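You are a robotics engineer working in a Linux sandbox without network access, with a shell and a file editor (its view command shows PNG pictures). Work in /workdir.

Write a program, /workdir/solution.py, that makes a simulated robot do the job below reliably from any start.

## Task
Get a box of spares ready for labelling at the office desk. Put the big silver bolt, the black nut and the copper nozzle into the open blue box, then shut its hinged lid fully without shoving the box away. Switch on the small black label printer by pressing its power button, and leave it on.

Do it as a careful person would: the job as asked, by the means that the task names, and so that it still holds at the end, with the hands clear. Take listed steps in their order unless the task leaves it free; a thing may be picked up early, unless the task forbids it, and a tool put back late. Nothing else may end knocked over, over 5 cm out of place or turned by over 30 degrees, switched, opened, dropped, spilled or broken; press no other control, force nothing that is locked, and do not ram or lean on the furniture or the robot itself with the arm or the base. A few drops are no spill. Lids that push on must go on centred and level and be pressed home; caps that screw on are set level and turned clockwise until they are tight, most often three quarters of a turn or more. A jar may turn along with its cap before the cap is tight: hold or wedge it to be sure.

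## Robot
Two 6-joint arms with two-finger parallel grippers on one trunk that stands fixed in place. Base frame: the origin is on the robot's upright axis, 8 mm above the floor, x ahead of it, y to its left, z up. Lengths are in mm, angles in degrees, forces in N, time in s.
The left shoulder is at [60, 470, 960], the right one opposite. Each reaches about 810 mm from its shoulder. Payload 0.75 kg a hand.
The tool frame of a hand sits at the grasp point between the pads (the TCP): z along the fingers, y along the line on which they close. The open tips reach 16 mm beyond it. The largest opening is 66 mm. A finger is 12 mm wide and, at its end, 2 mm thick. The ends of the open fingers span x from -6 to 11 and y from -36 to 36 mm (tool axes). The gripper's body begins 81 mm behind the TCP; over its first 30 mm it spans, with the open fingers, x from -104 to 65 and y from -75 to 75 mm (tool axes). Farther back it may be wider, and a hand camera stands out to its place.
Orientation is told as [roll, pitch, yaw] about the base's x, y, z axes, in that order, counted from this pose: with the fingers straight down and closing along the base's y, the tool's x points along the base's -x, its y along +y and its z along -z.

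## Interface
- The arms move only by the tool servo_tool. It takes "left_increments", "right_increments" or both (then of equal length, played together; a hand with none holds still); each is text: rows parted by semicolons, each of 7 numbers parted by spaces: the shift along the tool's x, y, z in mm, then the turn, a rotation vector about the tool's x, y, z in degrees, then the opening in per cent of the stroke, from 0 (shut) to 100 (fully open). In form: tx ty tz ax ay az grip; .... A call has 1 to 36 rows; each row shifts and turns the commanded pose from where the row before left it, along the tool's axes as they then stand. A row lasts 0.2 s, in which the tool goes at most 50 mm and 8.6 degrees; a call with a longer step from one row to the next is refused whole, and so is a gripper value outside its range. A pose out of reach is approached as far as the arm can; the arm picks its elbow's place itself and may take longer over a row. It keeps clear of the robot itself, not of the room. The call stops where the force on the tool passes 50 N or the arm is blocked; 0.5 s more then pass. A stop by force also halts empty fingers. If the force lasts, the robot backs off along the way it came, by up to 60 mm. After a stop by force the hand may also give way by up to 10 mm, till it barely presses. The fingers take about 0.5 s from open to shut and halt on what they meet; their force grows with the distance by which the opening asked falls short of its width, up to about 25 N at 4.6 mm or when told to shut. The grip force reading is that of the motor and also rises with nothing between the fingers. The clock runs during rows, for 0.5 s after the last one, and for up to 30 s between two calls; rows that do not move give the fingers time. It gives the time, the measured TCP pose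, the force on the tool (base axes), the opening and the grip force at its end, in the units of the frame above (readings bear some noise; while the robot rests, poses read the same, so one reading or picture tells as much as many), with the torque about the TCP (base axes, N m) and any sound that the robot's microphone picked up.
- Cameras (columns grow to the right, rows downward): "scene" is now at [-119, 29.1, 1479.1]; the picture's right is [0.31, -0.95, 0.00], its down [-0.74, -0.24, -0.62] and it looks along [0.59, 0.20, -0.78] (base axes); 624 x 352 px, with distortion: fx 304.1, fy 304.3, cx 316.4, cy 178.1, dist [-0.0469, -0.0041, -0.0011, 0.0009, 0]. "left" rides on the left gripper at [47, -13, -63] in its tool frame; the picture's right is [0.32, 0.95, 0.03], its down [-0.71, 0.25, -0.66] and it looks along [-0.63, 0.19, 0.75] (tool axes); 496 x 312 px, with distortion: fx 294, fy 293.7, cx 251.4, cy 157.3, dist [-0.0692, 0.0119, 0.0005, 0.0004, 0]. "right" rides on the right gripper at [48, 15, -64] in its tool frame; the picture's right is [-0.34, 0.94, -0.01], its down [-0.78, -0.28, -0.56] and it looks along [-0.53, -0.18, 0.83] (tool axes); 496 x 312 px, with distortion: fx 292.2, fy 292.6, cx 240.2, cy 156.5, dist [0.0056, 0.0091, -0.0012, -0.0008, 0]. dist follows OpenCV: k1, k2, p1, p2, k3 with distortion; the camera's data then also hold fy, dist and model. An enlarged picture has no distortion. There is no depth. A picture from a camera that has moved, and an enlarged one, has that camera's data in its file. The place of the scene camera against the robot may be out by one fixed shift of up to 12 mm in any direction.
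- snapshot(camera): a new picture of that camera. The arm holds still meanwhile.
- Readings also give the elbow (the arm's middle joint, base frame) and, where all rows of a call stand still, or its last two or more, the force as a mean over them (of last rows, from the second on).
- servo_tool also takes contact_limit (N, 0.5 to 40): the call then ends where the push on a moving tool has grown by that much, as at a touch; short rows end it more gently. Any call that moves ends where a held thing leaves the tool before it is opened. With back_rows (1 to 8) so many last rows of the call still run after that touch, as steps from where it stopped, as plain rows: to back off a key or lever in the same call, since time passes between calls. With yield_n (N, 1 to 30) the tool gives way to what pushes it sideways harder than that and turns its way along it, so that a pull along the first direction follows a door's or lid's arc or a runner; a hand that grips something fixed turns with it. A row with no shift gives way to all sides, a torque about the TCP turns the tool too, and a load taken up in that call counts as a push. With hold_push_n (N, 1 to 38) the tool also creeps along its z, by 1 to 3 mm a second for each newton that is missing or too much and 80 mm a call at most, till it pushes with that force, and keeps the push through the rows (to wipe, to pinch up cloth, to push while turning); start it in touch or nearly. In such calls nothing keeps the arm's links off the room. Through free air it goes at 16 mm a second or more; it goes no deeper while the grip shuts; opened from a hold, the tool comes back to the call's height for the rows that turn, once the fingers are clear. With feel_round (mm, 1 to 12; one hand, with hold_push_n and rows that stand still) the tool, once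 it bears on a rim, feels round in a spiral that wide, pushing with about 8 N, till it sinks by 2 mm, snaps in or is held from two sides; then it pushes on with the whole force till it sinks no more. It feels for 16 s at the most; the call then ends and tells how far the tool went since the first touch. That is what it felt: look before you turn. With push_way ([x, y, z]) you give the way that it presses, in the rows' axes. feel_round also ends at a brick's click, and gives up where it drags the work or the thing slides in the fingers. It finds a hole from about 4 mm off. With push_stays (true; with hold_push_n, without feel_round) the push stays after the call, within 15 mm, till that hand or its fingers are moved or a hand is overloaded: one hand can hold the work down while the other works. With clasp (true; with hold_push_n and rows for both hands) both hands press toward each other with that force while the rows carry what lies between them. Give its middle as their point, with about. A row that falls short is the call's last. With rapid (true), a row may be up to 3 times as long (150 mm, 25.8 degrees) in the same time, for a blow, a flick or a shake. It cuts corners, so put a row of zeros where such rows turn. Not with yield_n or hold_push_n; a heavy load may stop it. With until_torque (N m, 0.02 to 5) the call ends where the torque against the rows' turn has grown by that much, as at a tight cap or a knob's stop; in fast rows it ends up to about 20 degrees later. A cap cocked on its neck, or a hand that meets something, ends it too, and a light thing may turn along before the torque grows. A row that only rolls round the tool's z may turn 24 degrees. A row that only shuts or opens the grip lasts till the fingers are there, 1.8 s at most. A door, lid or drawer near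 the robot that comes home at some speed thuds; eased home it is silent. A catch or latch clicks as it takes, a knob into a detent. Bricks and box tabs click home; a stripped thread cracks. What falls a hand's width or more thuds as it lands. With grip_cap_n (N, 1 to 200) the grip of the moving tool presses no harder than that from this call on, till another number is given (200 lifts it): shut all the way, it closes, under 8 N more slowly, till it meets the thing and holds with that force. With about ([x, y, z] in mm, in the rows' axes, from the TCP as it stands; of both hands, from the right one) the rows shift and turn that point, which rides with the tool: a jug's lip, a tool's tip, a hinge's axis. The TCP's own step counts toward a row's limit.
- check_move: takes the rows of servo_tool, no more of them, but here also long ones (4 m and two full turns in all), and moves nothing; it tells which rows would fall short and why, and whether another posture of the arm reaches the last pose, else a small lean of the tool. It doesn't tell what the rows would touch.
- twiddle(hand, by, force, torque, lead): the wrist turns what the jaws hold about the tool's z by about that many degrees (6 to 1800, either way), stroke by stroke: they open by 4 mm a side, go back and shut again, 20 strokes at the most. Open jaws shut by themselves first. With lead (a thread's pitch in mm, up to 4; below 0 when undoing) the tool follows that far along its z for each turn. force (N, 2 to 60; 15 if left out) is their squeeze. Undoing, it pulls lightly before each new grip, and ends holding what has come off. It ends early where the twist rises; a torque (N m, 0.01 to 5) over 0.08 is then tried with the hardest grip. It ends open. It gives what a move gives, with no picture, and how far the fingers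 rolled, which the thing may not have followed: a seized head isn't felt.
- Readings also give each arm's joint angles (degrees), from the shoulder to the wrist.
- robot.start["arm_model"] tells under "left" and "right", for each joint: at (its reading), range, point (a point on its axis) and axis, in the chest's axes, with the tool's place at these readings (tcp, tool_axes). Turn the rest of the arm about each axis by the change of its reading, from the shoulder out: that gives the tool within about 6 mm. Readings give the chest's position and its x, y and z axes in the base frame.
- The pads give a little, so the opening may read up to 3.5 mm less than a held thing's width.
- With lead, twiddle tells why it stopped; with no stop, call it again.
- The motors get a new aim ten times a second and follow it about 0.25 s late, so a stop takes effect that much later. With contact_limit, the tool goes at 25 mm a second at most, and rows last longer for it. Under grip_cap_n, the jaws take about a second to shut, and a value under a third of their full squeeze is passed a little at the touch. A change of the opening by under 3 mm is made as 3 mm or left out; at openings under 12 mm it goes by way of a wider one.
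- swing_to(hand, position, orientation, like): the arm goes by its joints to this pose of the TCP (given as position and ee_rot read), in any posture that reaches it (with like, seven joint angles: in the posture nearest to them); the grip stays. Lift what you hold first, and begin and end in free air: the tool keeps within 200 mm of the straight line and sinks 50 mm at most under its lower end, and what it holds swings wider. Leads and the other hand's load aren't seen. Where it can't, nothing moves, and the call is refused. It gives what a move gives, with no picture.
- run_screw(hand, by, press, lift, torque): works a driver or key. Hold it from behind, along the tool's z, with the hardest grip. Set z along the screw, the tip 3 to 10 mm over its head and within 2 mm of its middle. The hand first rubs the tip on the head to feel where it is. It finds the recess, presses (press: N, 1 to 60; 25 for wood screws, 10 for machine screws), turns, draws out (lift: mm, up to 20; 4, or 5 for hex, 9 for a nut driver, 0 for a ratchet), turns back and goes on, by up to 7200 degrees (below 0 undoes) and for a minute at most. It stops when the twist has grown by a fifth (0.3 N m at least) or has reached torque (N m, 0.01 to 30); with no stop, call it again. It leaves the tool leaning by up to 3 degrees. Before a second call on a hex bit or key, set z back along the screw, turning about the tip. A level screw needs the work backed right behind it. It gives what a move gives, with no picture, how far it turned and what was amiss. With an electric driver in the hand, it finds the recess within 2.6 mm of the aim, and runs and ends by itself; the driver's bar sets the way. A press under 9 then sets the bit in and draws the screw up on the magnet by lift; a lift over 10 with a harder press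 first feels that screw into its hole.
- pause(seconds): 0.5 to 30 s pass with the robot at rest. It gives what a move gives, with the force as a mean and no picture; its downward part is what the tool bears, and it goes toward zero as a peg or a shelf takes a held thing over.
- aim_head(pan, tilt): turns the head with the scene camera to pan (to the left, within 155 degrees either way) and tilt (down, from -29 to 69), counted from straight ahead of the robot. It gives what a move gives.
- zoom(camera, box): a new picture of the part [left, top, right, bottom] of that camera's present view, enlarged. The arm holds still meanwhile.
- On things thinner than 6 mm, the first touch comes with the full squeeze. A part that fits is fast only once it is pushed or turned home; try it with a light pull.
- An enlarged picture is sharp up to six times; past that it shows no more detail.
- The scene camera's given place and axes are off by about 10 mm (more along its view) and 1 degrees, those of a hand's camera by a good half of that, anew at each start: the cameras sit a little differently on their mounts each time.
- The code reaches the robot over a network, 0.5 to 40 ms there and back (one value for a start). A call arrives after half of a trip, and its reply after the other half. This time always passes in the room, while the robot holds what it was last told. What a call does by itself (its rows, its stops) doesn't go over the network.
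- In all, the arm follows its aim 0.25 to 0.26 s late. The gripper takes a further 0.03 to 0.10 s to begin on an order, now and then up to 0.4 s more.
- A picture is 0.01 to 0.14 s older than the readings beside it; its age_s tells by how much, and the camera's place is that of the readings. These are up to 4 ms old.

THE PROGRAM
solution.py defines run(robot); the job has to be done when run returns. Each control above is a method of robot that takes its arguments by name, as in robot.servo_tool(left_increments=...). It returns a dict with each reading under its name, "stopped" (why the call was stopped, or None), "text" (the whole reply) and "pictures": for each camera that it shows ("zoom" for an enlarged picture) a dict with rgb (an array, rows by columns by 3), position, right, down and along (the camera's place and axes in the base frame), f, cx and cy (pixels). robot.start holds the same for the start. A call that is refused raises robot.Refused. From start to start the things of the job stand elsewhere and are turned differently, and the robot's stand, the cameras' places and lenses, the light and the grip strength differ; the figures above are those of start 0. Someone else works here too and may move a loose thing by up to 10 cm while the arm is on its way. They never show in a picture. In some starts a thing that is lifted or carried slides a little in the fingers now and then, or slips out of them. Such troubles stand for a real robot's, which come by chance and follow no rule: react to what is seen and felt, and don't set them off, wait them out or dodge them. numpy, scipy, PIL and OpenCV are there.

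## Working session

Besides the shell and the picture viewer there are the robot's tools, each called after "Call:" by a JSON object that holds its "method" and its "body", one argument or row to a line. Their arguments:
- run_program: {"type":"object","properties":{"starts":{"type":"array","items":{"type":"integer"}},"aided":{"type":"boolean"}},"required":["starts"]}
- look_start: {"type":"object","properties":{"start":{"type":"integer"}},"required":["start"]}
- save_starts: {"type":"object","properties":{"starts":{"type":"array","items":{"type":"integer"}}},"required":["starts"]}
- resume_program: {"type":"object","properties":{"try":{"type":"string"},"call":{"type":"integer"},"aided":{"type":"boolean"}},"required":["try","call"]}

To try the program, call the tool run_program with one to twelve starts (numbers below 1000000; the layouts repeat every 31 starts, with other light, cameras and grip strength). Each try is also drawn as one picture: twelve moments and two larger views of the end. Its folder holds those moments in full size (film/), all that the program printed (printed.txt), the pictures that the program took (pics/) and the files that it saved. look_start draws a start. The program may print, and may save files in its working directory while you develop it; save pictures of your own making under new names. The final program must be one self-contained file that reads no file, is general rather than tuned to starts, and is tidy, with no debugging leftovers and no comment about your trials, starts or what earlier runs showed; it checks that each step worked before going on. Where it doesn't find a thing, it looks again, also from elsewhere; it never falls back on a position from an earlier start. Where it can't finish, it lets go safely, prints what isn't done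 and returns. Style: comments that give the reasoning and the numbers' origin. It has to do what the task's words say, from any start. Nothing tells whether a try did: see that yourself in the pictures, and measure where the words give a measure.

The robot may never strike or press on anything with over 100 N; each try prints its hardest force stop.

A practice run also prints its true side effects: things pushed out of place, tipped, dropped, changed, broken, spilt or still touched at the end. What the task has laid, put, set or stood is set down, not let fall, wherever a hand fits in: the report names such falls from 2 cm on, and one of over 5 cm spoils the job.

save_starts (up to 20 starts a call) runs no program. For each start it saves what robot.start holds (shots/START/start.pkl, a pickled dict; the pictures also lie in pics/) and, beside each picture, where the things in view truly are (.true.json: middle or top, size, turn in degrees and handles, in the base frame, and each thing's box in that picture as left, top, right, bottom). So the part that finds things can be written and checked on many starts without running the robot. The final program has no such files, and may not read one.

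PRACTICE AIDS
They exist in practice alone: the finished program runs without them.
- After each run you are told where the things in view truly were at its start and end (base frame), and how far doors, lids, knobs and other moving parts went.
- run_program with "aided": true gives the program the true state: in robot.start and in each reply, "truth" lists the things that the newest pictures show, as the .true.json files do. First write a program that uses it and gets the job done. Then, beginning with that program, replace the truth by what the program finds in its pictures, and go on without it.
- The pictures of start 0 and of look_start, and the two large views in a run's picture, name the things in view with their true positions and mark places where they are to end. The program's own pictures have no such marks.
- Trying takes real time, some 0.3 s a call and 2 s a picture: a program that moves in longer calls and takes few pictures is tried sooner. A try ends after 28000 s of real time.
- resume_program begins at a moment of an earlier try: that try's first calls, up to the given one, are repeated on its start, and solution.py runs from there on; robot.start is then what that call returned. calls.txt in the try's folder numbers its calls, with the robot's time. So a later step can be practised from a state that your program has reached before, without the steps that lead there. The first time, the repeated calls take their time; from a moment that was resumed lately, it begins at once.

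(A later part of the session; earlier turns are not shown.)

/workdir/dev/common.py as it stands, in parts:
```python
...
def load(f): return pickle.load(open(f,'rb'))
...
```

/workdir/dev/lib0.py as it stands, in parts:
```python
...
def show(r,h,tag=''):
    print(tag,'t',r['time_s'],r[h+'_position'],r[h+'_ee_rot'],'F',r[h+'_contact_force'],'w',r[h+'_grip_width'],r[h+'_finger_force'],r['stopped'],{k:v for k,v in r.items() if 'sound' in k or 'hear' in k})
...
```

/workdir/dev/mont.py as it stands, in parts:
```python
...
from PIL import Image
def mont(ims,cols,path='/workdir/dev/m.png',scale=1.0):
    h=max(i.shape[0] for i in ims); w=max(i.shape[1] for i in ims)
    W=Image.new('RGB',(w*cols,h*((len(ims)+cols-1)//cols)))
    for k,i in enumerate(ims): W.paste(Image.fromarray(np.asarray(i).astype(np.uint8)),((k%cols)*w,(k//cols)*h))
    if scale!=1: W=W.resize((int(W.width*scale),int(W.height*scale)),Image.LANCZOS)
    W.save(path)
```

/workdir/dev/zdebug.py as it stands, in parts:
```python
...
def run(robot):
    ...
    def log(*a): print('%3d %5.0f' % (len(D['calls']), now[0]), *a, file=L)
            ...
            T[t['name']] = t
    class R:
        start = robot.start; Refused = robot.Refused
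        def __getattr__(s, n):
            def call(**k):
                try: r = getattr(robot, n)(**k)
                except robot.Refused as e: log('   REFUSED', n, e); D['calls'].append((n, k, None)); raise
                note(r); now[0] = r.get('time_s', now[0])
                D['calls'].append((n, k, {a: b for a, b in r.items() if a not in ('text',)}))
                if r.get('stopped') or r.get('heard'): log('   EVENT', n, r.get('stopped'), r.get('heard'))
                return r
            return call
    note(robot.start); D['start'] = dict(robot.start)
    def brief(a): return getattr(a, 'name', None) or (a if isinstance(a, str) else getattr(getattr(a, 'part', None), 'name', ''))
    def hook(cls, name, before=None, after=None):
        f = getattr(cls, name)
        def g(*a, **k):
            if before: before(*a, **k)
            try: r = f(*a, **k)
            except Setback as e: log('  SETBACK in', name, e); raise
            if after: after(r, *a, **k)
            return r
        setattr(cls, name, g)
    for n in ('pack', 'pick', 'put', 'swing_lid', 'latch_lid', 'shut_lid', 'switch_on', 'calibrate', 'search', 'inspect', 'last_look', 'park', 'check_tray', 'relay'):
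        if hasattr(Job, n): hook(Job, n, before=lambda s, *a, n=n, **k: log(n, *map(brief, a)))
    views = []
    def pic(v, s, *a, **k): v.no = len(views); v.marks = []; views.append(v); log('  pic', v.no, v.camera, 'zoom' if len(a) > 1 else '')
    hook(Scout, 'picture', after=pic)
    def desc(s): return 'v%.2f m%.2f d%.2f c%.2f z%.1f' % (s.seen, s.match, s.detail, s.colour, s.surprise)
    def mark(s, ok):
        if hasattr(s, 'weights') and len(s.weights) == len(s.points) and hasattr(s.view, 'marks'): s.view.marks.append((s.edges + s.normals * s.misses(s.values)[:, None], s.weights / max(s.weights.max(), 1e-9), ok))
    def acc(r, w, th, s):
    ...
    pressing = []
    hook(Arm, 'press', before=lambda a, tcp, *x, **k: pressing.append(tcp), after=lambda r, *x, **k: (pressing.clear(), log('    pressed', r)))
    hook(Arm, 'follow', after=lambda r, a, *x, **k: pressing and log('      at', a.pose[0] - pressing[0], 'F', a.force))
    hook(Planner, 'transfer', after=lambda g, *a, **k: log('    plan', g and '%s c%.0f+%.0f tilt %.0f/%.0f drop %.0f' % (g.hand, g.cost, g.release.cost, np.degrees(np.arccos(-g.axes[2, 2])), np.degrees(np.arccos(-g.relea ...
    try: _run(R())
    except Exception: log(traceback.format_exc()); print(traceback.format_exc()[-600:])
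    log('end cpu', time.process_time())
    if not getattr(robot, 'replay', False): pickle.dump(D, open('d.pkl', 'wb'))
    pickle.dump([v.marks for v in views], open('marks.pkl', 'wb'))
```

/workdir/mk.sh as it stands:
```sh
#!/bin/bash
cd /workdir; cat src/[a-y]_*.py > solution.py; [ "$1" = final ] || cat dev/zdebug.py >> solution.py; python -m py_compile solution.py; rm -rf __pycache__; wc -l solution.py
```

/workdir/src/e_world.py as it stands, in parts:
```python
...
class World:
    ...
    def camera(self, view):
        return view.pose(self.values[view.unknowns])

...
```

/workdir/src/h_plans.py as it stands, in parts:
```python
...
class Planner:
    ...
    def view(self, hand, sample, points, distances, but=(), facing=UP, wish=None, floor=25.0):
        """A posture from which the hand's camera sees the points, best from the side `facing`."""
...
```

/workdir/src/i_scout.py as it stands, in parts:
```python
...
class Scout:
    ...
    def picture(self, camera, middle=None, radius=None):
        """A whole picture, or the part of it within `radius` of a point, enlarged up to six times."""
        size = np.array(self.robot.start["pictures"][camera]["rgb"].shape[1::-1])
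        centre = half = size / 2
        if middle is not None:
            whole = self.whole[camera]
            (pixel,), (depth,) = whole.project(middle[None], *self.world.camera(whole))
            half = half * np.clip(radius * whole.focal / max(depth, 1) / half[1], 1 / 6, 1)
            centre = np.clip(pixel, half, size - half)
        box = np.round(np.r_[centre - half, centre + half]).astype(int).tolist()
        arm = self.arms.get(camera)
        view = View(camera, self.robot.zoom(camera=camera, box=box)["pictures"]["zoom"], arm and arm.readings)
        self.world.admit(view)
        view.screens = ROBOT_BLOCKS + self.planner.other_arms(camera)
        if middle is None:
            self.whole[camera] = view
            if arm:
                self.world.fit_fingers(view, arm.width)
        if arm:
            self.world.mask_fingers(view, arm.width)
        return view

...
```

```bash
cd /workdir; cut -c1-170 runs/014_start28/log.txt | grep -v '  pic'
```

```text
  3     0 park left  
  6     8 park right  
 10    18     ? box v1.00 m0.92 d0.40 c0.88 z1.2 [567.2 239.5  23.1] | v1.00 m0.91 d0.40 c0.88 z1.3 [563.6 236.7  23.1] |
 11    18     ? box v1.00 m0.90 d0.40 c0.90 z1.3 [560.3 233.3  23.2] | v1.00 m0.36 d0.40 c0.43 z1.2 [555.  235.6 203.1] |
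 11    18     + box  v1.00 m0.90 d0.40 c0.90 z1.3 [560.4 233.3 740.3  23.2 104.7] new err [34.4 -8.7 -9.7]
 12    18     ? printer v1.00 m0.82 d0.94 c0.67 z0.6 [ 694.3 -205.2  256.5] | v1.00 m0.81 d0.94 c0.67 z0.6 [ 694.3 -205.3  256.5] |
 13    18     ? printer v1.00 m0.94 d0.99 c0.67 z0.7 [ 689.8 -204.3  256.4] | v1.00 m0.94 d0.99 c0.67 z0.8 [ 690.2 -204.4  256.4] |
 13    18     + printer  v1.00 m0.94 d0.99 c0.67 z0.7 [ 689.8 -204.3  749.8  256.4    0. ] new err [ 17.8 -17.3  -0.2]
 14    18     ? bolt v1.00 m0.79 d0.40 c0.27 z0.6 [481.7 403.1 309.5] | v1.00 m0.69 d0.40 c0.65 z1.2 [461.  -14.6   9.1] |
 15    18     ? bolt v0.79 m0.82 d0.40 c0.18 z2.2 [504.4 395.8 308.7] | v1.00 m0.70 d0.40 c0.24 z2.4 [478.4 424.1 309.1] |
 16    18     ? bolt v1.00 m0.88 d0.98 c0.55 z0.8 [457.8 -14.1 367.3] | v1.00 m0.88 d0.98 c0.55 z0.7 [457.7 -14.    7.3] |
 16    18     + bolt  v1.00 m0.88 d0.98 c0.55 z0.8 [457.8 -14.1 749.1 367.3   0. ] new err [ 16.8 -14.1  -0.9]
 17    18     ? nut v1.00 m0.93 d0.84 c0.82 z0.4 [393.2  86.4  57.1] | v1.00 m0.89 d0.76 c0.83 z0.5 [393.3  86.5 177.6] |
 18    18     ? nut v1.00 m0.99 d0.98 c0.85 z0.5 [392.4  85.7  57.1] | v1.00 m0.99 d0.98 c0.85 z0.5 [392.4  85.6  -3.1] |
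 18    18     + nut up v1.00 m0.99 d0.98 c0.85 z0.5 [392.4  85.7 749.8  57.1   0. ] new err [ 18.4 -13.3  -0.2]
 19    18     ? nozzle v1.00 m0.90 d0.40 c0.80 z1.4 [574.7   8.  111.2] | v1.00 m0.84 d0.40 c0.84 z0.6 [594.9   5.6 181.1] |
 20    18     ? nozzle v1.00 m0.93 d0.98 c0.87 z0.6 [572.8   6.1   1.4] | v1.00 m0.69 d0.00 c0.87 z0.7 [592.5   5.5 180.6] |
 20    18     + nozzle up v1.00 m0.93 d0.98 c0.87 z0.6 [572.8   6.1 750.5   1.4   0. ] new err [ 17.8 -13.9   0.5]
 20    18 pack bolt
 20    18     plan left c12+5 tilt 23/23 drop 2
 20    18 inspect left bolt 
 20    18 calibrate left
 25    41     ? box v0.83 m0.90 d0.40 c0.82 z1.4 [526.1 239.6  21.7] |
 25    41     + box  v0.83 m0.90 d0.40 c0.82 z1.4 [534.8 247.1 744.8  23.7 104.8] tied err [ 8.8  5.1 -5.2]
 25    41     + printer  v1.00 m0.76 d0.78 c0.66 z0.9 [ 681.2 -185.6  743.   256.9    0. ] tied err [ 9.2  1.4 -7. ]
 25    41     - bolt v1.00 m0.75 d0.40 c0.47 z3.4
 25    41     + nut up v0.93 m0.81 d0.85 c0.75 z0.4 [381.9 104.6 740.9  56.7   0. ] tied err [ 7.9  5.6 -9.1]
 25    41     + nozzle up v1.00 m0.87 d0.40 c0.76 z1.2 [565.3  26.3 740.4  14.    0. ] tied err [10.3  6.3 -9.6]
 27    46     + box  v1.00 m0.91 d0.40 c0.86 z1.6 [530.  253.5 748.3  24.1 104.6] tied err [ 4.  11.5 -1.7]
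 27    46     - printer v0.53 m0.69 d0.87 c0.11 z0.4
 27    46     + bolt  v1.00 m0.79 d0.40 c0.56 z2.5 [444.9  10.4 749.8 369.4   0. ] tied err [ 3.9 10.4 -0.2]
 27    46     + nut up v0.90 m0.93 d0.89 c0.84 z0.2 [377.8 109.5 749.9  59.1   0. ] tied err [ 3.8 10.5 -0.1]
 27    46     + nozzle up v0.43 m0.97 d0.40 c0.32 z0.6 [558.2  33.3 750.7  25.5   0. ] tied err [ 3.2 13.3  0.7]
 30    50     + box  v1.00 m0.96 d0.40 c0.90 z0.5 [528.4 253.5 750.   24.  104.3] tied err [ 2.4 11.5  0. ]
 35    59     + bolt  v1.00 m0.94 d0.40 c0.45 z1.1 [446.1   6.8 748.4 369.1   0. ] tied err [ 5.1  6.8 -1.6]
 35    59     plan left c4+6 tilt 30/30 drop 0
 35    59 pick bolt
 37    62 last_look left bolt
 38    62     + bolt  v1.00 m0.89 d0.97 c0.53 z0.1 [446.6   7.7 748.7 368.1   0. ] tied err [ 5.6  7.7 -1.3]
 42    67     reach True [449.8   8.2 767.6] off [ 0.3 -0.1  1.5] F [  7.5 -11.5  -8.8]
 43    68     grip left 19.2
 43    68    TRUTH hex bolt [440.0, 0.0, 765.0] -> [421.0, -1.0, 810.0] yaw -172.0 tilt 1 
 44    70 put bolt 
 44    70    TRUTH hex bolt [421.0, -1.0, 810.0] -> [518.0, 236.0, 817.0] yaw -135.0 tilt 0 
 45    73    TRUTH hex bolt [518.0, 236.0, 817.0] -> [519.0, 238.0, 818.0] yaw -136.0 tilt 0 
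 47    74    TRUTH hex bolt [520.0, 238.0, 818.0] -> [520.0, 236.0, 820.0] yaw -135.0 tilt 0 
 48    75 last_look left box
 49    75    TRUTH hex bolt [520.0, 236.0, 820.0] -> [525.0, 244.0, 769.0] yaw -136.0 tilt 0 
 53    80     reach True [531.4 254.4 771.6] off [ 2.1 -0.2  1.8] F [-14.2  10.3   8. ]
 60    87     + box  v0.41 m0.99 d0.40 c0.53 z0.5 [529.2 252.  748.7  23.9 104.7] tied err [ 3.2 10.  -1.3]
 60    87     + bolt  v1.00 m0.68 d0.96 c0.20 z1.7 [530.8 252.2 751.1  45.2   0. ] tied err [ 2.8 10.2 -2.9]
 60    87 pack nut
 60    87     plan left c4+8 tilt 0/20 drop 5
 60    87 inspect left nut 
 60    87 calibrate left
 60    87    TRUTH hex nut [374.0, 99.0, 758.0] -> [382.0, 48.0, 758.0] yaw -90.0 tilt 0 
 61    91    TRUTH hex nut [382.0, 48.0, 758.0] -> [384.0, 39.0, 758.0] yaw -90.0 tilt 0 
 65    93     - nut v1.00 m0.17 d0.26 c-0.49 z0.3
 65    93     ? nut v0.85 m0.98 d0.97 c0.66 z0.6 [388.2  45.3 240.1] | v0.85 m0.98 d0.97 c0.66 z0.6 [388.2  45.3 180. ] |
 65    93     + nut up v0.85 m0.98 d0.97 c0.66 z0.6 [388.2  45.3 748.8 240.1   0. ] new err [ 4.2  6.3 -1.2]
 65    93   SETBACK in inspect the nut has been moved
 65    93   SETBACK in pack the nut has been moved
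 65    93 pack nut
 65    93     plan left c3+8 tilt 0/20 drop 5
 65    93 inspect left nut 
 65    93 calibrate left
 70   100     + nut up v1.00 m0.97 d0.98 c0.70 z0.4 [388.8  45.9 749.1 240.    0. ] tied err [ 4.8  6.9 -0.9]
 70   100     plan left c3+8 tilt 0/20 drop 5
 70   100 pick nut
 75   105 last_look left nut
 76   105     + nut up v1.00 m0.92 d0.96 c0.51 z0.4 [389.1  45.9 749.3 240.    0. ] tied err [ 5.1  6.9 -0.7]
 80   110     reach True [386.9  44.7 768.3] off [-1.1  1.4 -2.4] F [-12.6  16.9   3.9]
 81   111     grip left 28.5
 81   111    TRUTH hex nut [383.0, 39.0, 758.0] -> [384.0, 41.0, 812.0] yaw -90.0 tilt 1 
 82   113 put nut 
 82   113    TRUTH hex nut [384.0, 41.0, 812.0] -> [485.0, 253.0, 819.0] yaw 16.0 tilt 20 
 83   117    TRUTH hex nut [485.0, 253.0, 819.0] -> [483.0, 252.0, 819.0] yaw 16.0 tilt 20 
 84   118    TRUTH hex nut [483.0, 252.0, 819.0] -> [484.0, 251.0, 821.0] yaw 16.0 tilt 20 
 85   118 last_look left box
 86   118    TRUTH hex nut [484.0, 251.0, 821.0] -> [479.0, 253.0, 769.0] yaw 16.0 tilt 20 
 87   121    TRUTH hex nut [479.0, 253.0, 769.0] -> [480.0, 256.0, 767.0] yaw 16.0 tilt 20 
 88   122     reach True [487.2 259.6 776.2] off [ 0.2 -0.8  0.1] F [ 1.8 -2.5  4.3]
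 88   122    TRUTH hex nut [480.0, 256.0, 767.0] -> [479.0, 258.0, 761.0] yaw 15.0 tilt 0 
 94   132     + box  v0.70 m0.98 d0.40 c0.57 z0.5 [528.9 251.9 749.3  23.9 104.6] tied err [ 2.9  9.9 -0.7]
 94   132     - nut v1.00 m0.37 d0.33 c-0.00 z0.3
 94   132     ? nut v1.00 m0.91 d0.96 c0.46 z0.2 [480.8 267.7 -14.7] | v1.00 m0.92 d0.97 c0.46 z0.2 [480.8 267.6 225.3] |
 94   132     + nut up v1.00 m0.91 d0.96 c0.46 z0.2 [480.8 267.6 752.4 -14.7   0. ] tied err [ 1.8  9.6 -1.6]
 94   132 pack nozzle
 94   132     plan left c8+14 tilt 30/30 drop 0
 94   132 inspect left nozzle 
 94   132 calibrate left
 98   142     + nozzle up v1.00 m0.92 d0.90 c0.83 z0.4 [560.   29.7 748.8  27.7   0. ] tied err [ 5.   9.7 -1.2]
 98   142     plan left c6+14 tilt 30/30 drop 0
 98   142 pick nozzle
100   146 last_look left nozzle
101   146     + nozzle up v1.00 m0.94 d0.92 c0.86 z0.6 [560.   29.6 748.9  27.7   0. ] tied err [ 5.   9.6 -1.1]
103   150     reach True [558.7  30.9 788.8] off [ 0.6 -0.8  0.2] F [ 2.9 -2.3 -6. ]
104   151     grip left 21.8
104   151    TRUTH gas nozzle [555.0, 19.0, 782.0] -> [537.0, 37.0, 828.0] yaw -18.0 tilt 1 
105   153 put nozzle 
105   153    TRUTH gas nozzle [537.0, 37.0, 828.0] -> [585.0, 246.0, 839.0] yaw -14.0 tilt 1 
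106   156 last_look left box
107   156    TRUTH gas nozzle [585.0, 246.0, 839.0] -> [592.0, 241.0, 786.0] yaw -14.0 tilt 1 
110   160     reach True [595.8 250.1 792.9] off [ 0.6 -0.5  0.4] F [-9.8  4.9  5.4]
118   171     + box  v0.48 m0.98 d0.40 c0.49 z0.3 [529.1 251.4 748.9  23.9 104.6] tied err [ 3.1  9.4 -1.1]
118   171     - nozzle v1.00 m0.60 d0.97 c-0.39 z0.9
118   171     ? nozzle v1.00 m0.59 d0.97 c-0.39 z0.9 [597.2 251.1 170.1] | v0.47 m0.71 d0.40 c-0.18 z0.0 [574.8 202.9 203.6] |
118   171 swing_lid
118   171 inspect left box 
118   171 calibrate left
123   177     + box  v0.95 m0.94 d0.40 c0.67 z0.4 [529.3 251.6 748.8  23.9 104.7] tied err [ 3.3  9.6 -1.2]
126   182    TRUTH lunch box lid [485.0, 337.0, 852.0] -> [527.0, 240.0, 815.0] yaw None tilt None 2.6
127   187 inspect left box 
127   187 calibrate left
132   191     + box  v1.00 m0.99 d0.40 c0.88 z1.1 [529.4 251.8 749.1  23.9   3.3] tied err [ 2.4  9.8 -0.9]
132   191 latch_lid
132   191 calibrate left
133   192     grip left 0.0
138   197       at [ 0.4 -0.1  8. ] F [ 3.6 -1.9  5.8]
138   197     reach True [546.6 207.8 840.9] off [ 0.4 -0.1 -0. ] F [ 3.6 -1.9  5.8]
138   197    TRUTH lunch box lid [527.0, 240.0, 815.0] -> [527.0, 240.0, 815.0] yaw None tilt None 2.4
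139   198       at [ 0.4 -0.5  6. ] F [-5.2  4.5  5.6]
139   198    TRUTH lunch box lid [527.0, 240.0, 815.0] -> [528.0, 239.0, 815.0] yaw None tilt None 2.1
140   199       at [ 1.4 -1.3  5.7] F [-4.2  3.2  6.5]
140   199    TRUTH lunch box lid [528.0, 239.0, 815.0] -> [528.0, 239.0, 814.0] yaw None tilt None 1.4
141   200       at [ 1.7 -1.2  4.3] F [13.3 -7.9 10.2]
141   200    TRUTH lunch box lid [528.0, 239.0, 814.0] -> [528.0, 238.0, 813.0] yaw None tilt None 0.9
142   200       at [ 1.8 -1.6  3.3] F [ 16.8 -12.3  11.8]
142   200    TRUTH lunch box lid [528.0, 238.0, 813.0] -> [528.0, 238.0, 813.0] yaw None tilt None 0.8
143   201       at [ 1.4 -1.5  2.8] F [ 15.8 -10.7  14.5]
144   202       at [ 1.4 -1.4  2.8] F [ 16.1 -11.5  15.8]
144   202    TRUTH lunch box lid [528.0, 238.0, 813.0] -> [528.0, 238.0, 813.0] yaw None tilt None 0.7
145   203       at [ 1.2 -1.7  2.3] F [ 14.1 -10.8  19.3]
146   203       at [ 1.6 -1.5  2.4] F [ 12.1 -10.5  19.3]
147   204    EVENT servo_tool None click
147   204       at [ 1.6 -1.4  2.4] F [10.5 -9.3 20.9]
147   204    TRUTH hex bolt [528.0, 241.0, 769.0] -> [527.0, 243.0, 769.0] yaw -135.0 tilt 0 
147   204    TRUTH gas nozzle [595.0, 240.0, 785.0] -> [594.0, 242.0, 785.0] yaw -14.0 tilt 0 
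147   204    TRUTH lunch box lid [528.0, 239.0, 813.0] -> [526.0, 240.0, 813.0] yaw None tilt None 0.8
148   205       at [-1.2  1.4 20. ] F [-16.9   8.5  -1.6]
148   205     pressed True
148   205 switch_on
148   205 inspect right printer 
148   205 calibrate right
148   205 park left  
157   228     ? box v1.00 m0.94 d0.40 c0.87 z1.8 [533.2 238.5 200.3] | v1.00 m0.94 d0.40 c0.87 z1.8 [533.8 237.5 200.4] |
157   228     + box  v1.00 m0.94 d0.40 c0.87 z1.8 [533.2 238.5 749.1 200.3   2. ] new err [ 7.2 -3.5 -0.9]
162   238     + box  v1.00 m0.93 d0.40 c0.86 z0.5 [538.8 230.9 749.1 200.1   0.9] tied err [ 12.8 -11.1  -0.9]
167   244     + box  v1.00 m0.91 d0.40 c0.88 z2.1 [541.  222.  749.  201.5  -0.3] tied err [ 15. -20.  -1.]
172   249     - printer v0.97 m0.28 d0.32 c0.28 z1.3
172   249     ? printer v0.95 m0.87 d0.98 c0.67 z1.4 [ 675.4 -211.6  254.8] | v0.95 m0.87 d0.98 c0.67 z1.4 [ 675.4 -211.6  254.8] |
172   249     + printer  v0.95 m0.87 d0.98 c0.67 z1.4 [ 667.3 -188.8  748.5  256.7    0. ] tied err [-4.7 -1.8 -1.5]
172   249 inspect right printer 
172   249 calibrate right
176   257     + printer  v0.89 m0.92 d0.95 c0.52 z0.7 [ 667.4 -188.7  748.8  256.8    0. ] tied err [-4.6 -1.7 -1.2]
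177   258     grip right 0.0
180   261       at [-7.9 -1.6  0.1] F [-11.3  -9.3   8.7]
181   262       at [-4.9  1.7  2.3] F [-11.8 -11.3   8.4]
182   263       at [-7.4 -0.4 -4.3] F [3.8 4.7 2.7]
183   264       at [-6.1  0.5  0.1] F [-3.6 -2.1 -9.4]
183   264     reach True [ 551.4 -198.6  834.5] off [-0.2 -0.9  0.1] F [-3.6 -2.1 -9.4]
184   264       at [-4.7 -0.3  0.1] F [-8.8 -4.9  6.2]
185   265       at [-3.   1.5  2.5] F [-11.9 -10.4   7.8]
186   266       at [-2.2 -0.4  0.1] F [-12.9  -9.3   8.1]
187   267       at [-0.8  1.1  0.7] F [-12.1 -10.5   8.2]
188   268       at [0.5 1.2 0.4] F [-12.   -9.8   9. ]
188   268    TRUTH label printer power button [578.0, -202.0, 833.0] -> [579.0, -202.0, 833.0] yaw None tilt None 0.5
189   268       at [ 1.7  0.3 -0.5] F [-12.9  -7.5   7.9]
189   268    TRUTH label printer power button [579.0, -202.0, 833.0] -> [579.0, -202.0, 833.0] yaw None tilt None 0.4
190   269       at [ 2.2 -0.2 -0.7] F [2.3 6.3 3.3]
190   269    TRUTH label printer power button [579.0, -202.0, 833.0] -> [579.0, -202.0, 833.0] yaw None tilt None 0.8
191   270       at [ 2.4 -0.5 -1.4] F [3.7 7.4 2.1]
191   270    TRUTH label printer power button [579.0, -202.0, 833.0] -> [581.0, -204.0, 833.0] yaw None tilt None 0.6
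192   270    EVENT servo_tool None click
192   270       at [ 3.9 -2.1 -2. ] F [-13.   -9.2   7.5]
192   270    TRUTH label printer power button [581.0, -204.0, 833.0] -> [581.0, -204.0, 833.0] yaw None tilt None -0.0
193   272       at [-23.7   5.5   0.4] F [ 11.7   9.8 -13.1]
193   272     pressed True
193   272 inspect right printer 
193   272 calibrate right
198   280     + printer  v0.77 m0.86 d0.96 c0.70 z1.2 [ 667.6 -189.7  748.9  257.4    0. ] tied err [-5.4 -1.7 -1.1]
198   280 park right  
200   288 end cpu 32.709222376
```

View /workdir/runs/014_start28/film.png

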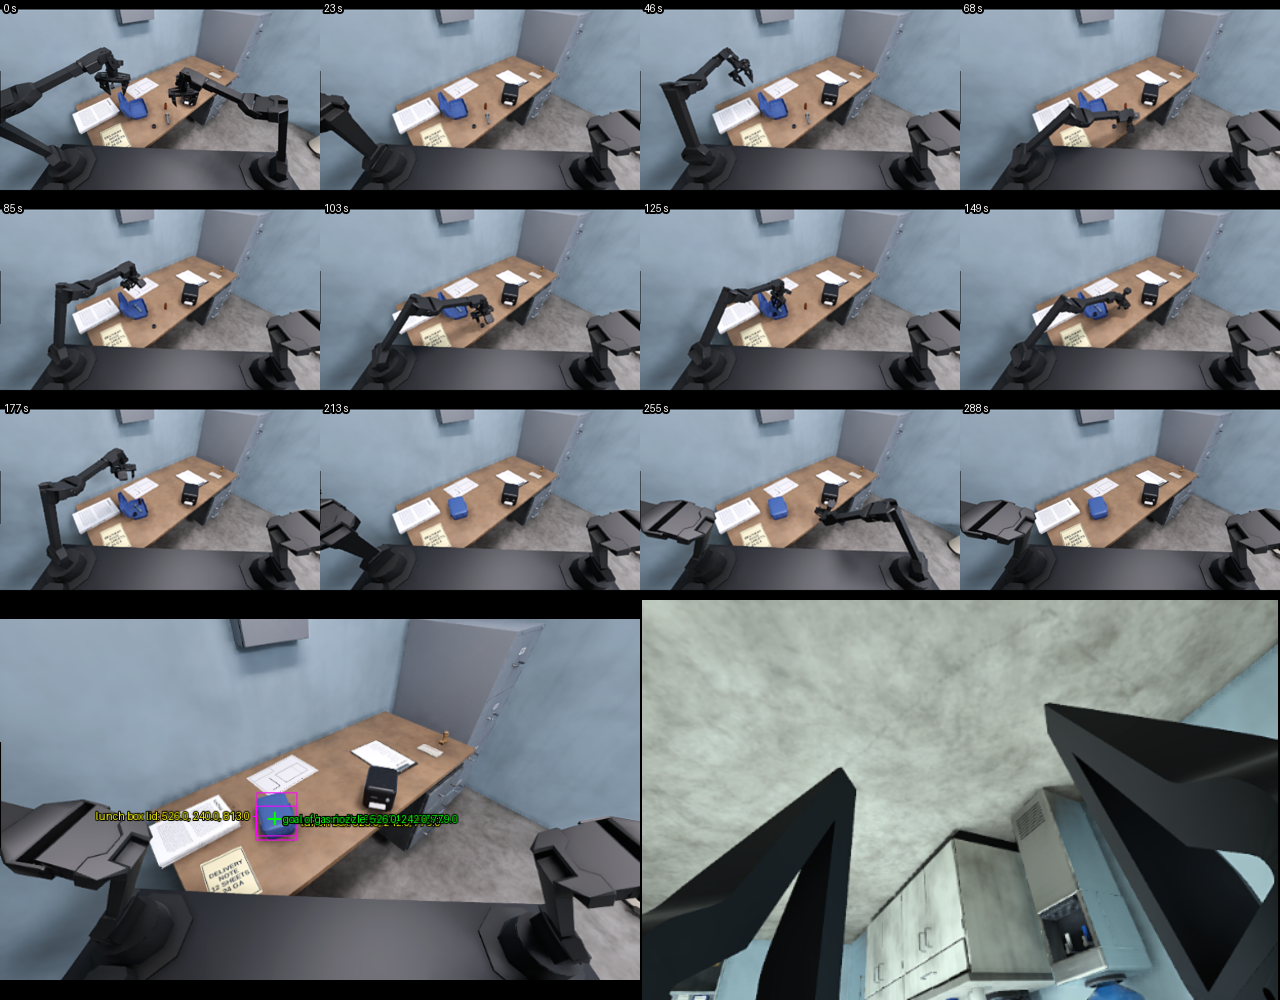

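```bash
cd /workdir; cat > dev/show.py <<'E'
import sys,pickle,numpy as np,cv2,glob
sys.path.insert(0,'/workdir/dev'); from mont import mont
ims=[]
for a in sys.argv[2:]:
    run,nos=a.split(':'); d=glob.glob(f'/workdir/runs/*{run}')[-1] if '_' in run else sorted(glob.glob(f'/workdir/runs/*_start{run}'))[-1]
    D=pickle.load(open(d+'/d.pkl','rb')); M=pickle.load(open(d+'/marks.pkl','rb'))
    P=[c[2]['pictures']['zoom']['rgb'] for c in D['calls'] if c[0]=='zoom' and c[2]]
    for part in nos.split(','):
        r=[int(x) for x in part.split('..')]
        for n in range(r[0],r[-1]+1):
            im=np.ascontiguousarray(P[n]).copy()
            for px,w,ok in sorted(M[n],key=lambda m:m[2]):
                for p,ww in zip(px,w):
                    x,y=(p+.5).astype(int)
                    if x>=0 and y>=0: im[y:y+2,x:x+2]=((0,255,0) if ok else (255,255,0)) if ww>0.1 else (255,0,255)
            im=cv2.resize(im,(496,int(496*im.shape[0]/im.shape[1])),interpolation=cv2.INTER_AREA)
            cv2.putText(im,f'{run}:{n}',(3,16),0,.55,(255,255,0),2); ims.append(im)
c=int(sys.argv[1]); mont(ims,c,scale=min(1,1600/(496*c)))
E
cut -c1-170 runs/014_start4/log.txt | sed -n '/swing_lid/,$p' | grep -v 'at \['; grep -n printer runs/014_start4/log.txt | head -12 | cut -c1-170
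```

```text
 93   137 swing_lid
 93   137 inspect right box 
 93   137 calibrate right
 95   142   pic 28 right 
 95   142     + box  v0.94 m0.94 d0.40 c0.86 z0.4 [ 461.4 -334.5  749.5  179.4  105.3] tied err [-6.6  2.5  2.5]
 96   146    TRUTH lunch box lid [467.0, -457.0, 865.0] -> [468.0, -336.0, 822.0] yaw None tilt None 2.5
 97   152 inspect right box 
 97   152 calibrate right
 99   157   pic 29 right 
 99   157     + box  v0.69 m0.98 d0.40 c0.59 z1.6 [ 462.5 -335.   749.7  179.3    2.7] tied err [-5.5  2.   2.7]
 99   157 latch_lid
 99   157 calibrate right
100   158     grip right 0.0
103   162     reach True [ 464.4 -283.4  851.6] off [ 0.4 -0.6  0.3] F [1.9 0.3 5.5]
103   162    TRUTH lunch box lid [468.0, -336.0, 822.0] -> [468.0, -335.0, 822.0] yaw None tilt None 1.9
104   163    TRUTH lunch box lid [468.0, -335.0, 822.0] -> [468.0, -335.0, 821.0] yaw None tilt None 1.4
105   164    TRUTH lunch box lid [468.0, -335.0, 821.0] -> [468.0, -335.0, 819.0] yaw None tilt None -0.0
106   164    EVENT servo_tool None click
107   166     pressed True
107   166 switch_on
107   166 inspect right printer 
107   166 calibrate right
110   170   pic 30 right 
110   170     - printer v0.96 m0.16 d0.08 c0.59 z0.5
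110   170     ? printer v0.72 m0.51 d0.40 c0.63 z3.0 [ 328.2 -590.1  272.8] | v0.72 m0.39 d0.40 c0.58 z2.2 [ 319.  -574.7  245.9] |
114   175   pic 31 right 
114   175     - printer v1.00 m0.33 d0.24 c0.61 z0.5
114   175     ? printer v1.00 m0.53 d0.40 c0.74 z3.4 [ 305.6 -593.4  273.2] | v1.00 m0.46 d0.40 c0.67 z0.4 [ 321.  -586.   271.9] |
114   175   SETBACK in inspect the printer is not where it was
114   175   SETBACK in switch_on the printer is not where it was
114   175 switch_on
115   175   pic 32 scene zoom
115   175     ? printer v0.31 m0.87 d0.40 c0.52 z0.2 [ 297.6 -597.2   91.3] | v0.39 m0.72 d0.40 c0.63 z0.7 [ 304.1 -603.5    0.8] |
116   175   pic 33 scene zoom
116   175     ? printer v0.69 m0.64 d0.40 c0.74 z0.5 [ 292.4 -587.2  451.4] | v0.69 m0.64 d0.40 c0.74 z0.4 [ 292.5 -587.3   91.3] |
116   175 search printer  
116   175 park left  
117   179 park right  
121   186   pic 34 scene zoom
121   186     ? printer v0.74 m0.67 d0.40 c0.72 z0.4 [ 292.3 -586.9  451.7] | v0.74 m0.67 d0.40 c0.72 z0.4 [ 292.3 -586.9   91.8] |
122   186   pic 35 scene zoom
122   186     ? printer v0.64 m0.66 d0.40 c0.74 z0.3 [ 292.5 -587.4  451.4] | v0.65 m0.66 d0.40 c0.74 z0.3 [ 292.6 -587.4   91.4] |
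123   186   pic 36 scene zoom
123   186     ? printer v0.74 m0.70 d0.40 c0.73 z0.4 [ 292.4 -587.   451.8] | v0.74 m0.69 d0.40 c0.73 z0.4 [ 292.5 -587.    91.8] |
124   186   pic 37 scene zoom
124   186     ? printer v0.65 m0.67 d0.40 c0.74 z0.2 [ 292.5 -587.4   91.3] | v0.65 m0.67 d0.40 c0.74 z0.2 [ 292.5 -587.4  451.3] |
125   186   pic 38 scene zoom
125   186     ? printer v0.72 m0.67 d0.40 c0.73 z0.4 [ 292.4 -587.   451.6] | v0.72 m0.67 d0.40 c0.73 z0.4 [ 292.4 -587.    91.6] |
126   186   pic 39 scene zoom
126   186     ? printer v0.35 m0.66 d0.66 c0.74 z0.2 [ 292.6 -587.5  271.4] | v0.74 m0.47 d0.40 c0.70 z0.8 [ 316.7 -617.2    2. ] |
127   186   pic 40 scene zoom
127   186     ? printer v0.74 m0.69 d0.40 c0.72 z0.5 [ 292.2 -586.8  451.7] | v0.74 m0.69 d0.40 c0.72 z0.5 [ 292.2 -586.8   91.7] |
128   186   pic 41 scene zoom
128   186     ? printer v0.65 m0.67 d0.40 c0.74 z0.3 [ 292.6 -587.3  451.5] | v0.65 m0.67 d0.40 c0.74 z0.3 [ 292.6 -587.3   91.5] |
128   186     + printer  v0.65 m0.67 d0.40 c0.74 z0.3 [ 292.6 -587.3  749.6  451.5    0. ] new err [-15.4  12.7   2.6]
128   186 inspect right printer 
128   186 calibrate right
133   201   pic 42 right 
133   201     - printer v0.84 m0.37 d0.43 c0.27 z0.5
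133   201     ? printer v0.94 m0.44 d0.60 c0.16 z1.3 [ 280.  -592.3   91.2] | v0.89 m0.52 d0.40 c0.03 z0.7 [ 297.1 -570.6  181.3] |
136   206   pic 43 right 
136   206     - printer v1.00 m0.66 d0.40 c0.06 z5.7
136   206     ? printer v1.00 m0.66 d0.40 c0.06 z5.8 [ 300.2 -595.7  451.2] | v1.00 m0.65 d0.40 c0.06 z5.6 [ 300.1 -595.6  271.2] |
136   206   SETBACK in inspect the printer is not where it was
136   206   SETBACK in switch_on the printer is not where it was
136   206 park right  
137   211 end cpu 41.334224597
12: 11    12     ? printer v0.68 m0.92 d0.40 c0.75 z1.0 [ 302.8 -608.    91.4] | v0.68 m0.92 d0.40 c0.75 z1.0 [ 302.9 -608.   451.4] |
14: 12    12     ? printer v0.66 m0.74 d0.40 c0.71 z0.3 [ 278.9 -581.5   91.1] | v0.52 m0.74 d0.40 c0.67 z1.7 [ 278.  -590.2    0.9] |
15: 12    12     + printer  v0.66 m0.74 d0.40 c0.71 z0.3 [ 278.9 -581.5  762.9   91.1    0. ] new err [-29.1  18.5  15.9]
38: 21    34     - printer v0.19 m0.63 d0.40 c-0.01 z0.0
43: 23    39     - printer v0.22 m0.92 d0.40 c0.10 z0.7
145:107   166 inspect right printer 
148:110   170     - printer v0.96 m0.16 d0.08 c0.59 z0.5
149:110   170     ? printer v0.72 m0.51 d0.40 c0.63 z3.0 [ 328.2 -590.1  272.8] | v0.72 m0.39 d0.40 c0.58 z2.2 [ 319.  -574.7  245.9] |
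151:114   175     - printer v1.00 m0.33 d0.24 c0.61 z0.5
152:114   175     ? printer v1.00 m0.53 d0.40 c0.74 z3.4 [ 305.6 -593.4  273.2] | v1.00 m0.46 d0.40 c0.67 z0.4 [ 321.  -586.   271.9] |
153:114   175   SETBACK in inspect the printer is not where it was
154:114   175   SETBACK in switch_on the printer is not where it was
```

```bash
cd /workdir; python dev/show.py 4 4:5,6,30,31,39,41,42,43 28:17,18,22,23,26,27,34,35,36,37; grep pic runs/014_start28/log.txt | awk '{printf "%s:%s:%s ",$1,$4,$5}'
```

```text
1:0:scene 2:1:left 3:2:right 10:3:scene 11:4:scene 12:5:scene 13:6:scene 14:7:scene 15:8:scene 16:9:scene 17:10:scene 18:11:scene 19:12:scene 20:13:scene 25:14:left 27:15:left 30:16:left 35:17:left 35:bolt: 38:18:left 49:19:left 60:20:left 65:21:left 70:22:left 70:nut: 76:23:left 86:24:left 94:25:left 98:26:left 98:nozzle: 101:27:left 107:28:left 118:29:left 123:30:left 132:31:left 157:32:right 162:33:right 167:34:right 172:35:right 176:36:right 179:37:right 198:38:right Traceback (most recent call last):
  File "/workdir/dev/show.py", line 6, in <module>
    D=pickle.load(open(d+'/d.pkl','rb')); M=pickle.load(open(d+'/marks.pkl','rb'))
                  ~~~~^^^^^^^^^^^^^^^^^
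FileNotFoundError: [Errno 2] No such file or directory: '/workdir/runs/014_start4/d.pkl'
```

View /workdir/dev/m.png

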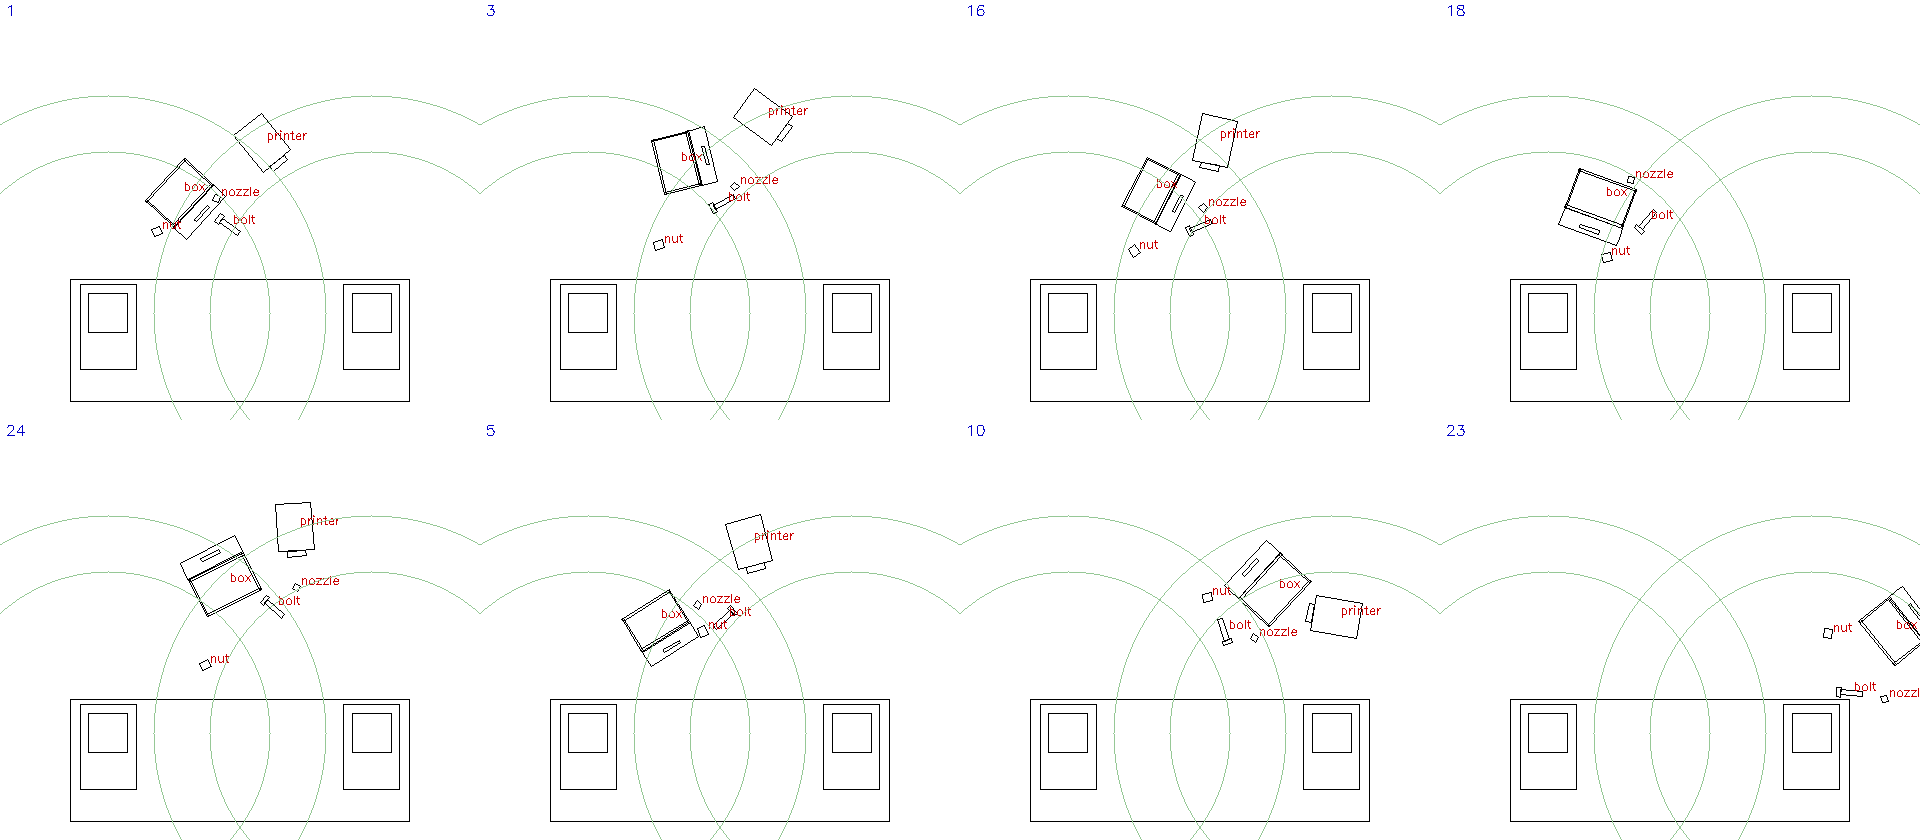

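```bash
cd /workdir; ls -la runs/014_start4 runs/013_start126; ls runs/014_start4/pics | head -8;  ls runs/014_start4/pics | wc -l; cat runs/014_start4/pics/00[45]*.json | head -c 900; head -c 600 runs/014_start4/calls.txt; df -h /workdir | tail -1
```

```text
runs/013_start126:
total 11320
drwxr-xr-x  4 agent agent     4096 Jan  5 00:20 .
drwxr-xr-x 28 agent agent     4096 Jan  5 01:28 ..
-rw-r--r--  1 agent agent      746 Jan  1  1970 calls.txt
-rw-r--r--  1 agent agent 10390756 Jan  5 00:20 d.pkl
drwxr-xr-x  2 agent agent     4096 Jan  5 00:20 film
-rw-r--r--  1 agent agent  1150435 Jan  1  1970 film.png
-rw-r--r--  1 agent agent      519 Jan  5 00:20 log.txt
drwxr-xr-x  2 agent agent     4096 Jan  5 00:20 pics
-rw-r--r--  1 agent agent        0 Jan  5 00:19 printed.txt
-rw-r--r--  1 agent agent    24007 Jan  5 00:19 solution.py

runs/014_start4:
total 1508
drwxr-xr-x  4 agent agent    4096 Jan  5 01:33 .
drwxr-xr-x 28 agent agent    4096 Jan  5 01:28 ..
-rw-r--r--  1 agent agent    2703 Jan  1  1970 calls.txt
drwxr-xr-x  2 agent agent    4096 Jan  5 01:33 film
-rw-r--r--  1 agent agent 1283695 Jan  1  1970 film.png
-rw-r--r--  1 agent agent   12315 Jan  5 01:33 log.txt
-rw-r--r--  1 agent agent  117946 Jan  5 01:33 marks.pkl
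drwxr-xr-x  2 agent agent    4096 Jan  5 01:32 pics
-rw-r--r--  1 agent agent      92 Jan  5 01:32 printed.txt
-rw-r--r--  1 agent agent   97507 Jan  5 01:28 solution.py
000_left.json
000_left.png
000_right.json
000_right.png
000_scene.json
000_scene.png
001_zoom.json
001_zoom.png
94
1 0.0 s zoom
2 0.1 s zoom
3 0.2 s zoom
4 0.9 s swing_to
5 5.9 s servo_tool
6 6.6 s servo_tool
7 7.3 s swing_to
8 12.5 s servo_tool
9 12.5 s zoom
10 16.0 s zoom
11 17.6 s zoom
12 19.6 s zoom
13 20.4 s zoom
14 21.8 s zoom
15 22.4 s zoom
16 24.1 s zoom
17 24.8 s zoom
18 26.4 s zoom
19 33.6 s servo_tool
20 34.3 s servo_tool
21 34.3 s zoom
22 39.2 s servo_tool
23 39.2 s zoom
24 43.2 s servo_tool
25 43.3 s zoom
26 48.5 s servo_tool
27 48.5 s zoom
28 50.2 s servo_tool
29 51.3 s servo_tool
30 51.3 s zoom
31 53.9 s servo_tool
32 54.9 s servo_tool
33 56.0 s servo_tool
34 57.9 s servo_tool
35 61.4 s serv/dev/vda        252G  2.0G   80G   3% /cat: 'runs/014_start4/pics/00[45]*.json': No such file or directory
```

```bash
cd /workdir; python - <<'E'
def sub(f,a,b):
    s=open(f).read(); assert s.count(a)>=1,(f,a); open(f,'w').write(s.replace(a,b,1))
f='dev/zdebug.py'
sub(f,"{a: b for a, b in r.items() if a not in ('text',)}","slim(r)")
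sub(f,"D['start'] = dict(robot.start)","D['start'] = slim(robot.start)")
sub(f,"    class R:","    def slim(r): return {**r, 'pictures': {c: {a: b for a, b in p.items() if a != 'rgb'} for c, p in r.get('pictures', {}).items()}}\n    class R:")
sub(f,"v.no = len(views); v.marks = []; views.append(v); log('  pic', v.no, v.camera, 'zoom' if len(a) > 1 else '')","v.no = len(D['calls']); v.marks = []; views.append(v)")
sub(f,"[v.marks for v in views]","{v.no: v.marks for v in views}")
sub(f,"def desc(s): return 'v","def desc(s): return s.view.camera[0].upper() + ' v")
sub(f,"'switch_on', 'calibrate', ","'switch_on', ")
f='dev/show.py'
sub(f,"D=pickle.load(open(d+'/d.pkl','rb')); ","")
sub(f,"    P=[c[2]['pictures']['zoom']['rgb'] for c in D['calls'] if c[0]=='zoom' and c[2]]\n","    P={int(p.split('/')[-1].split('_')[0]):p for p in glob.glob(d+'/pics/*_zoom.png')}\n    if isinstance(M,list): M=dict(zip(sorted(P),M))\n")
sub(f,"            im=np.ascontiguousarray(P[n]).copy()","            if n not in P: continue\n            im=cv2.imread(P[n])[...,::-1].copy()")
E
python dev/show.py 4 4:11,12,110,114,126,128,133,136 28:38,49,60,86,94,107,118,198
```

```text
(no output)
```

View /workdir/dev/m.png

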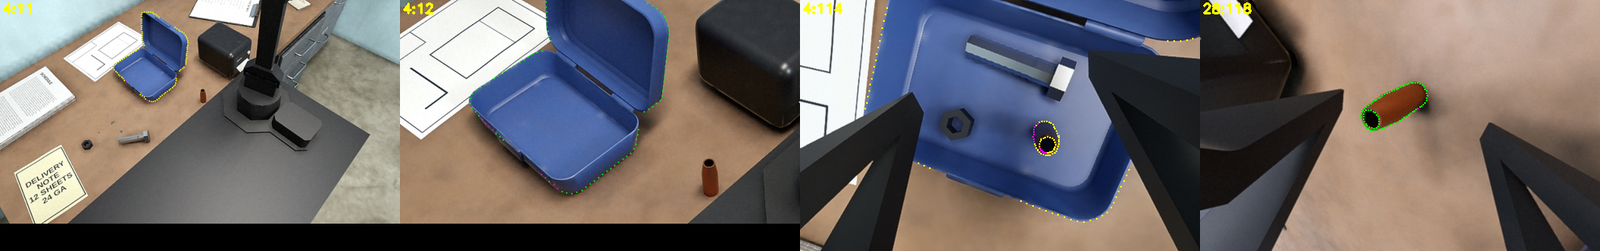

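```bash
cd /workdir; python - <<'E'
def sub(f,a,b):
    s=open(f).read(); assert s.count(a)>=1,(f,a); open(f,'w').write(s.replace(a,b,1))
f='dev/show.py'
sub(f,"P={int(p.split('/')[-1].split('_')[0]):p for p in glob.glob(d+'/pics/*_zoom.png')}","P=dict(zip([int(l.split()[0]) for l in open(d+'/calls.txt') if 'zoom' in l],sorted(glob.glob(d+'/pics/*_zoom.png'),key=lambda p:int(p.split('/')[-1].split('_')[0]))))")
E
python dev/show.py 4 4:11,12,110,114,126,128,133,136 28:38,49,60,86,94,107,118,198
```

```text
(no output)
```

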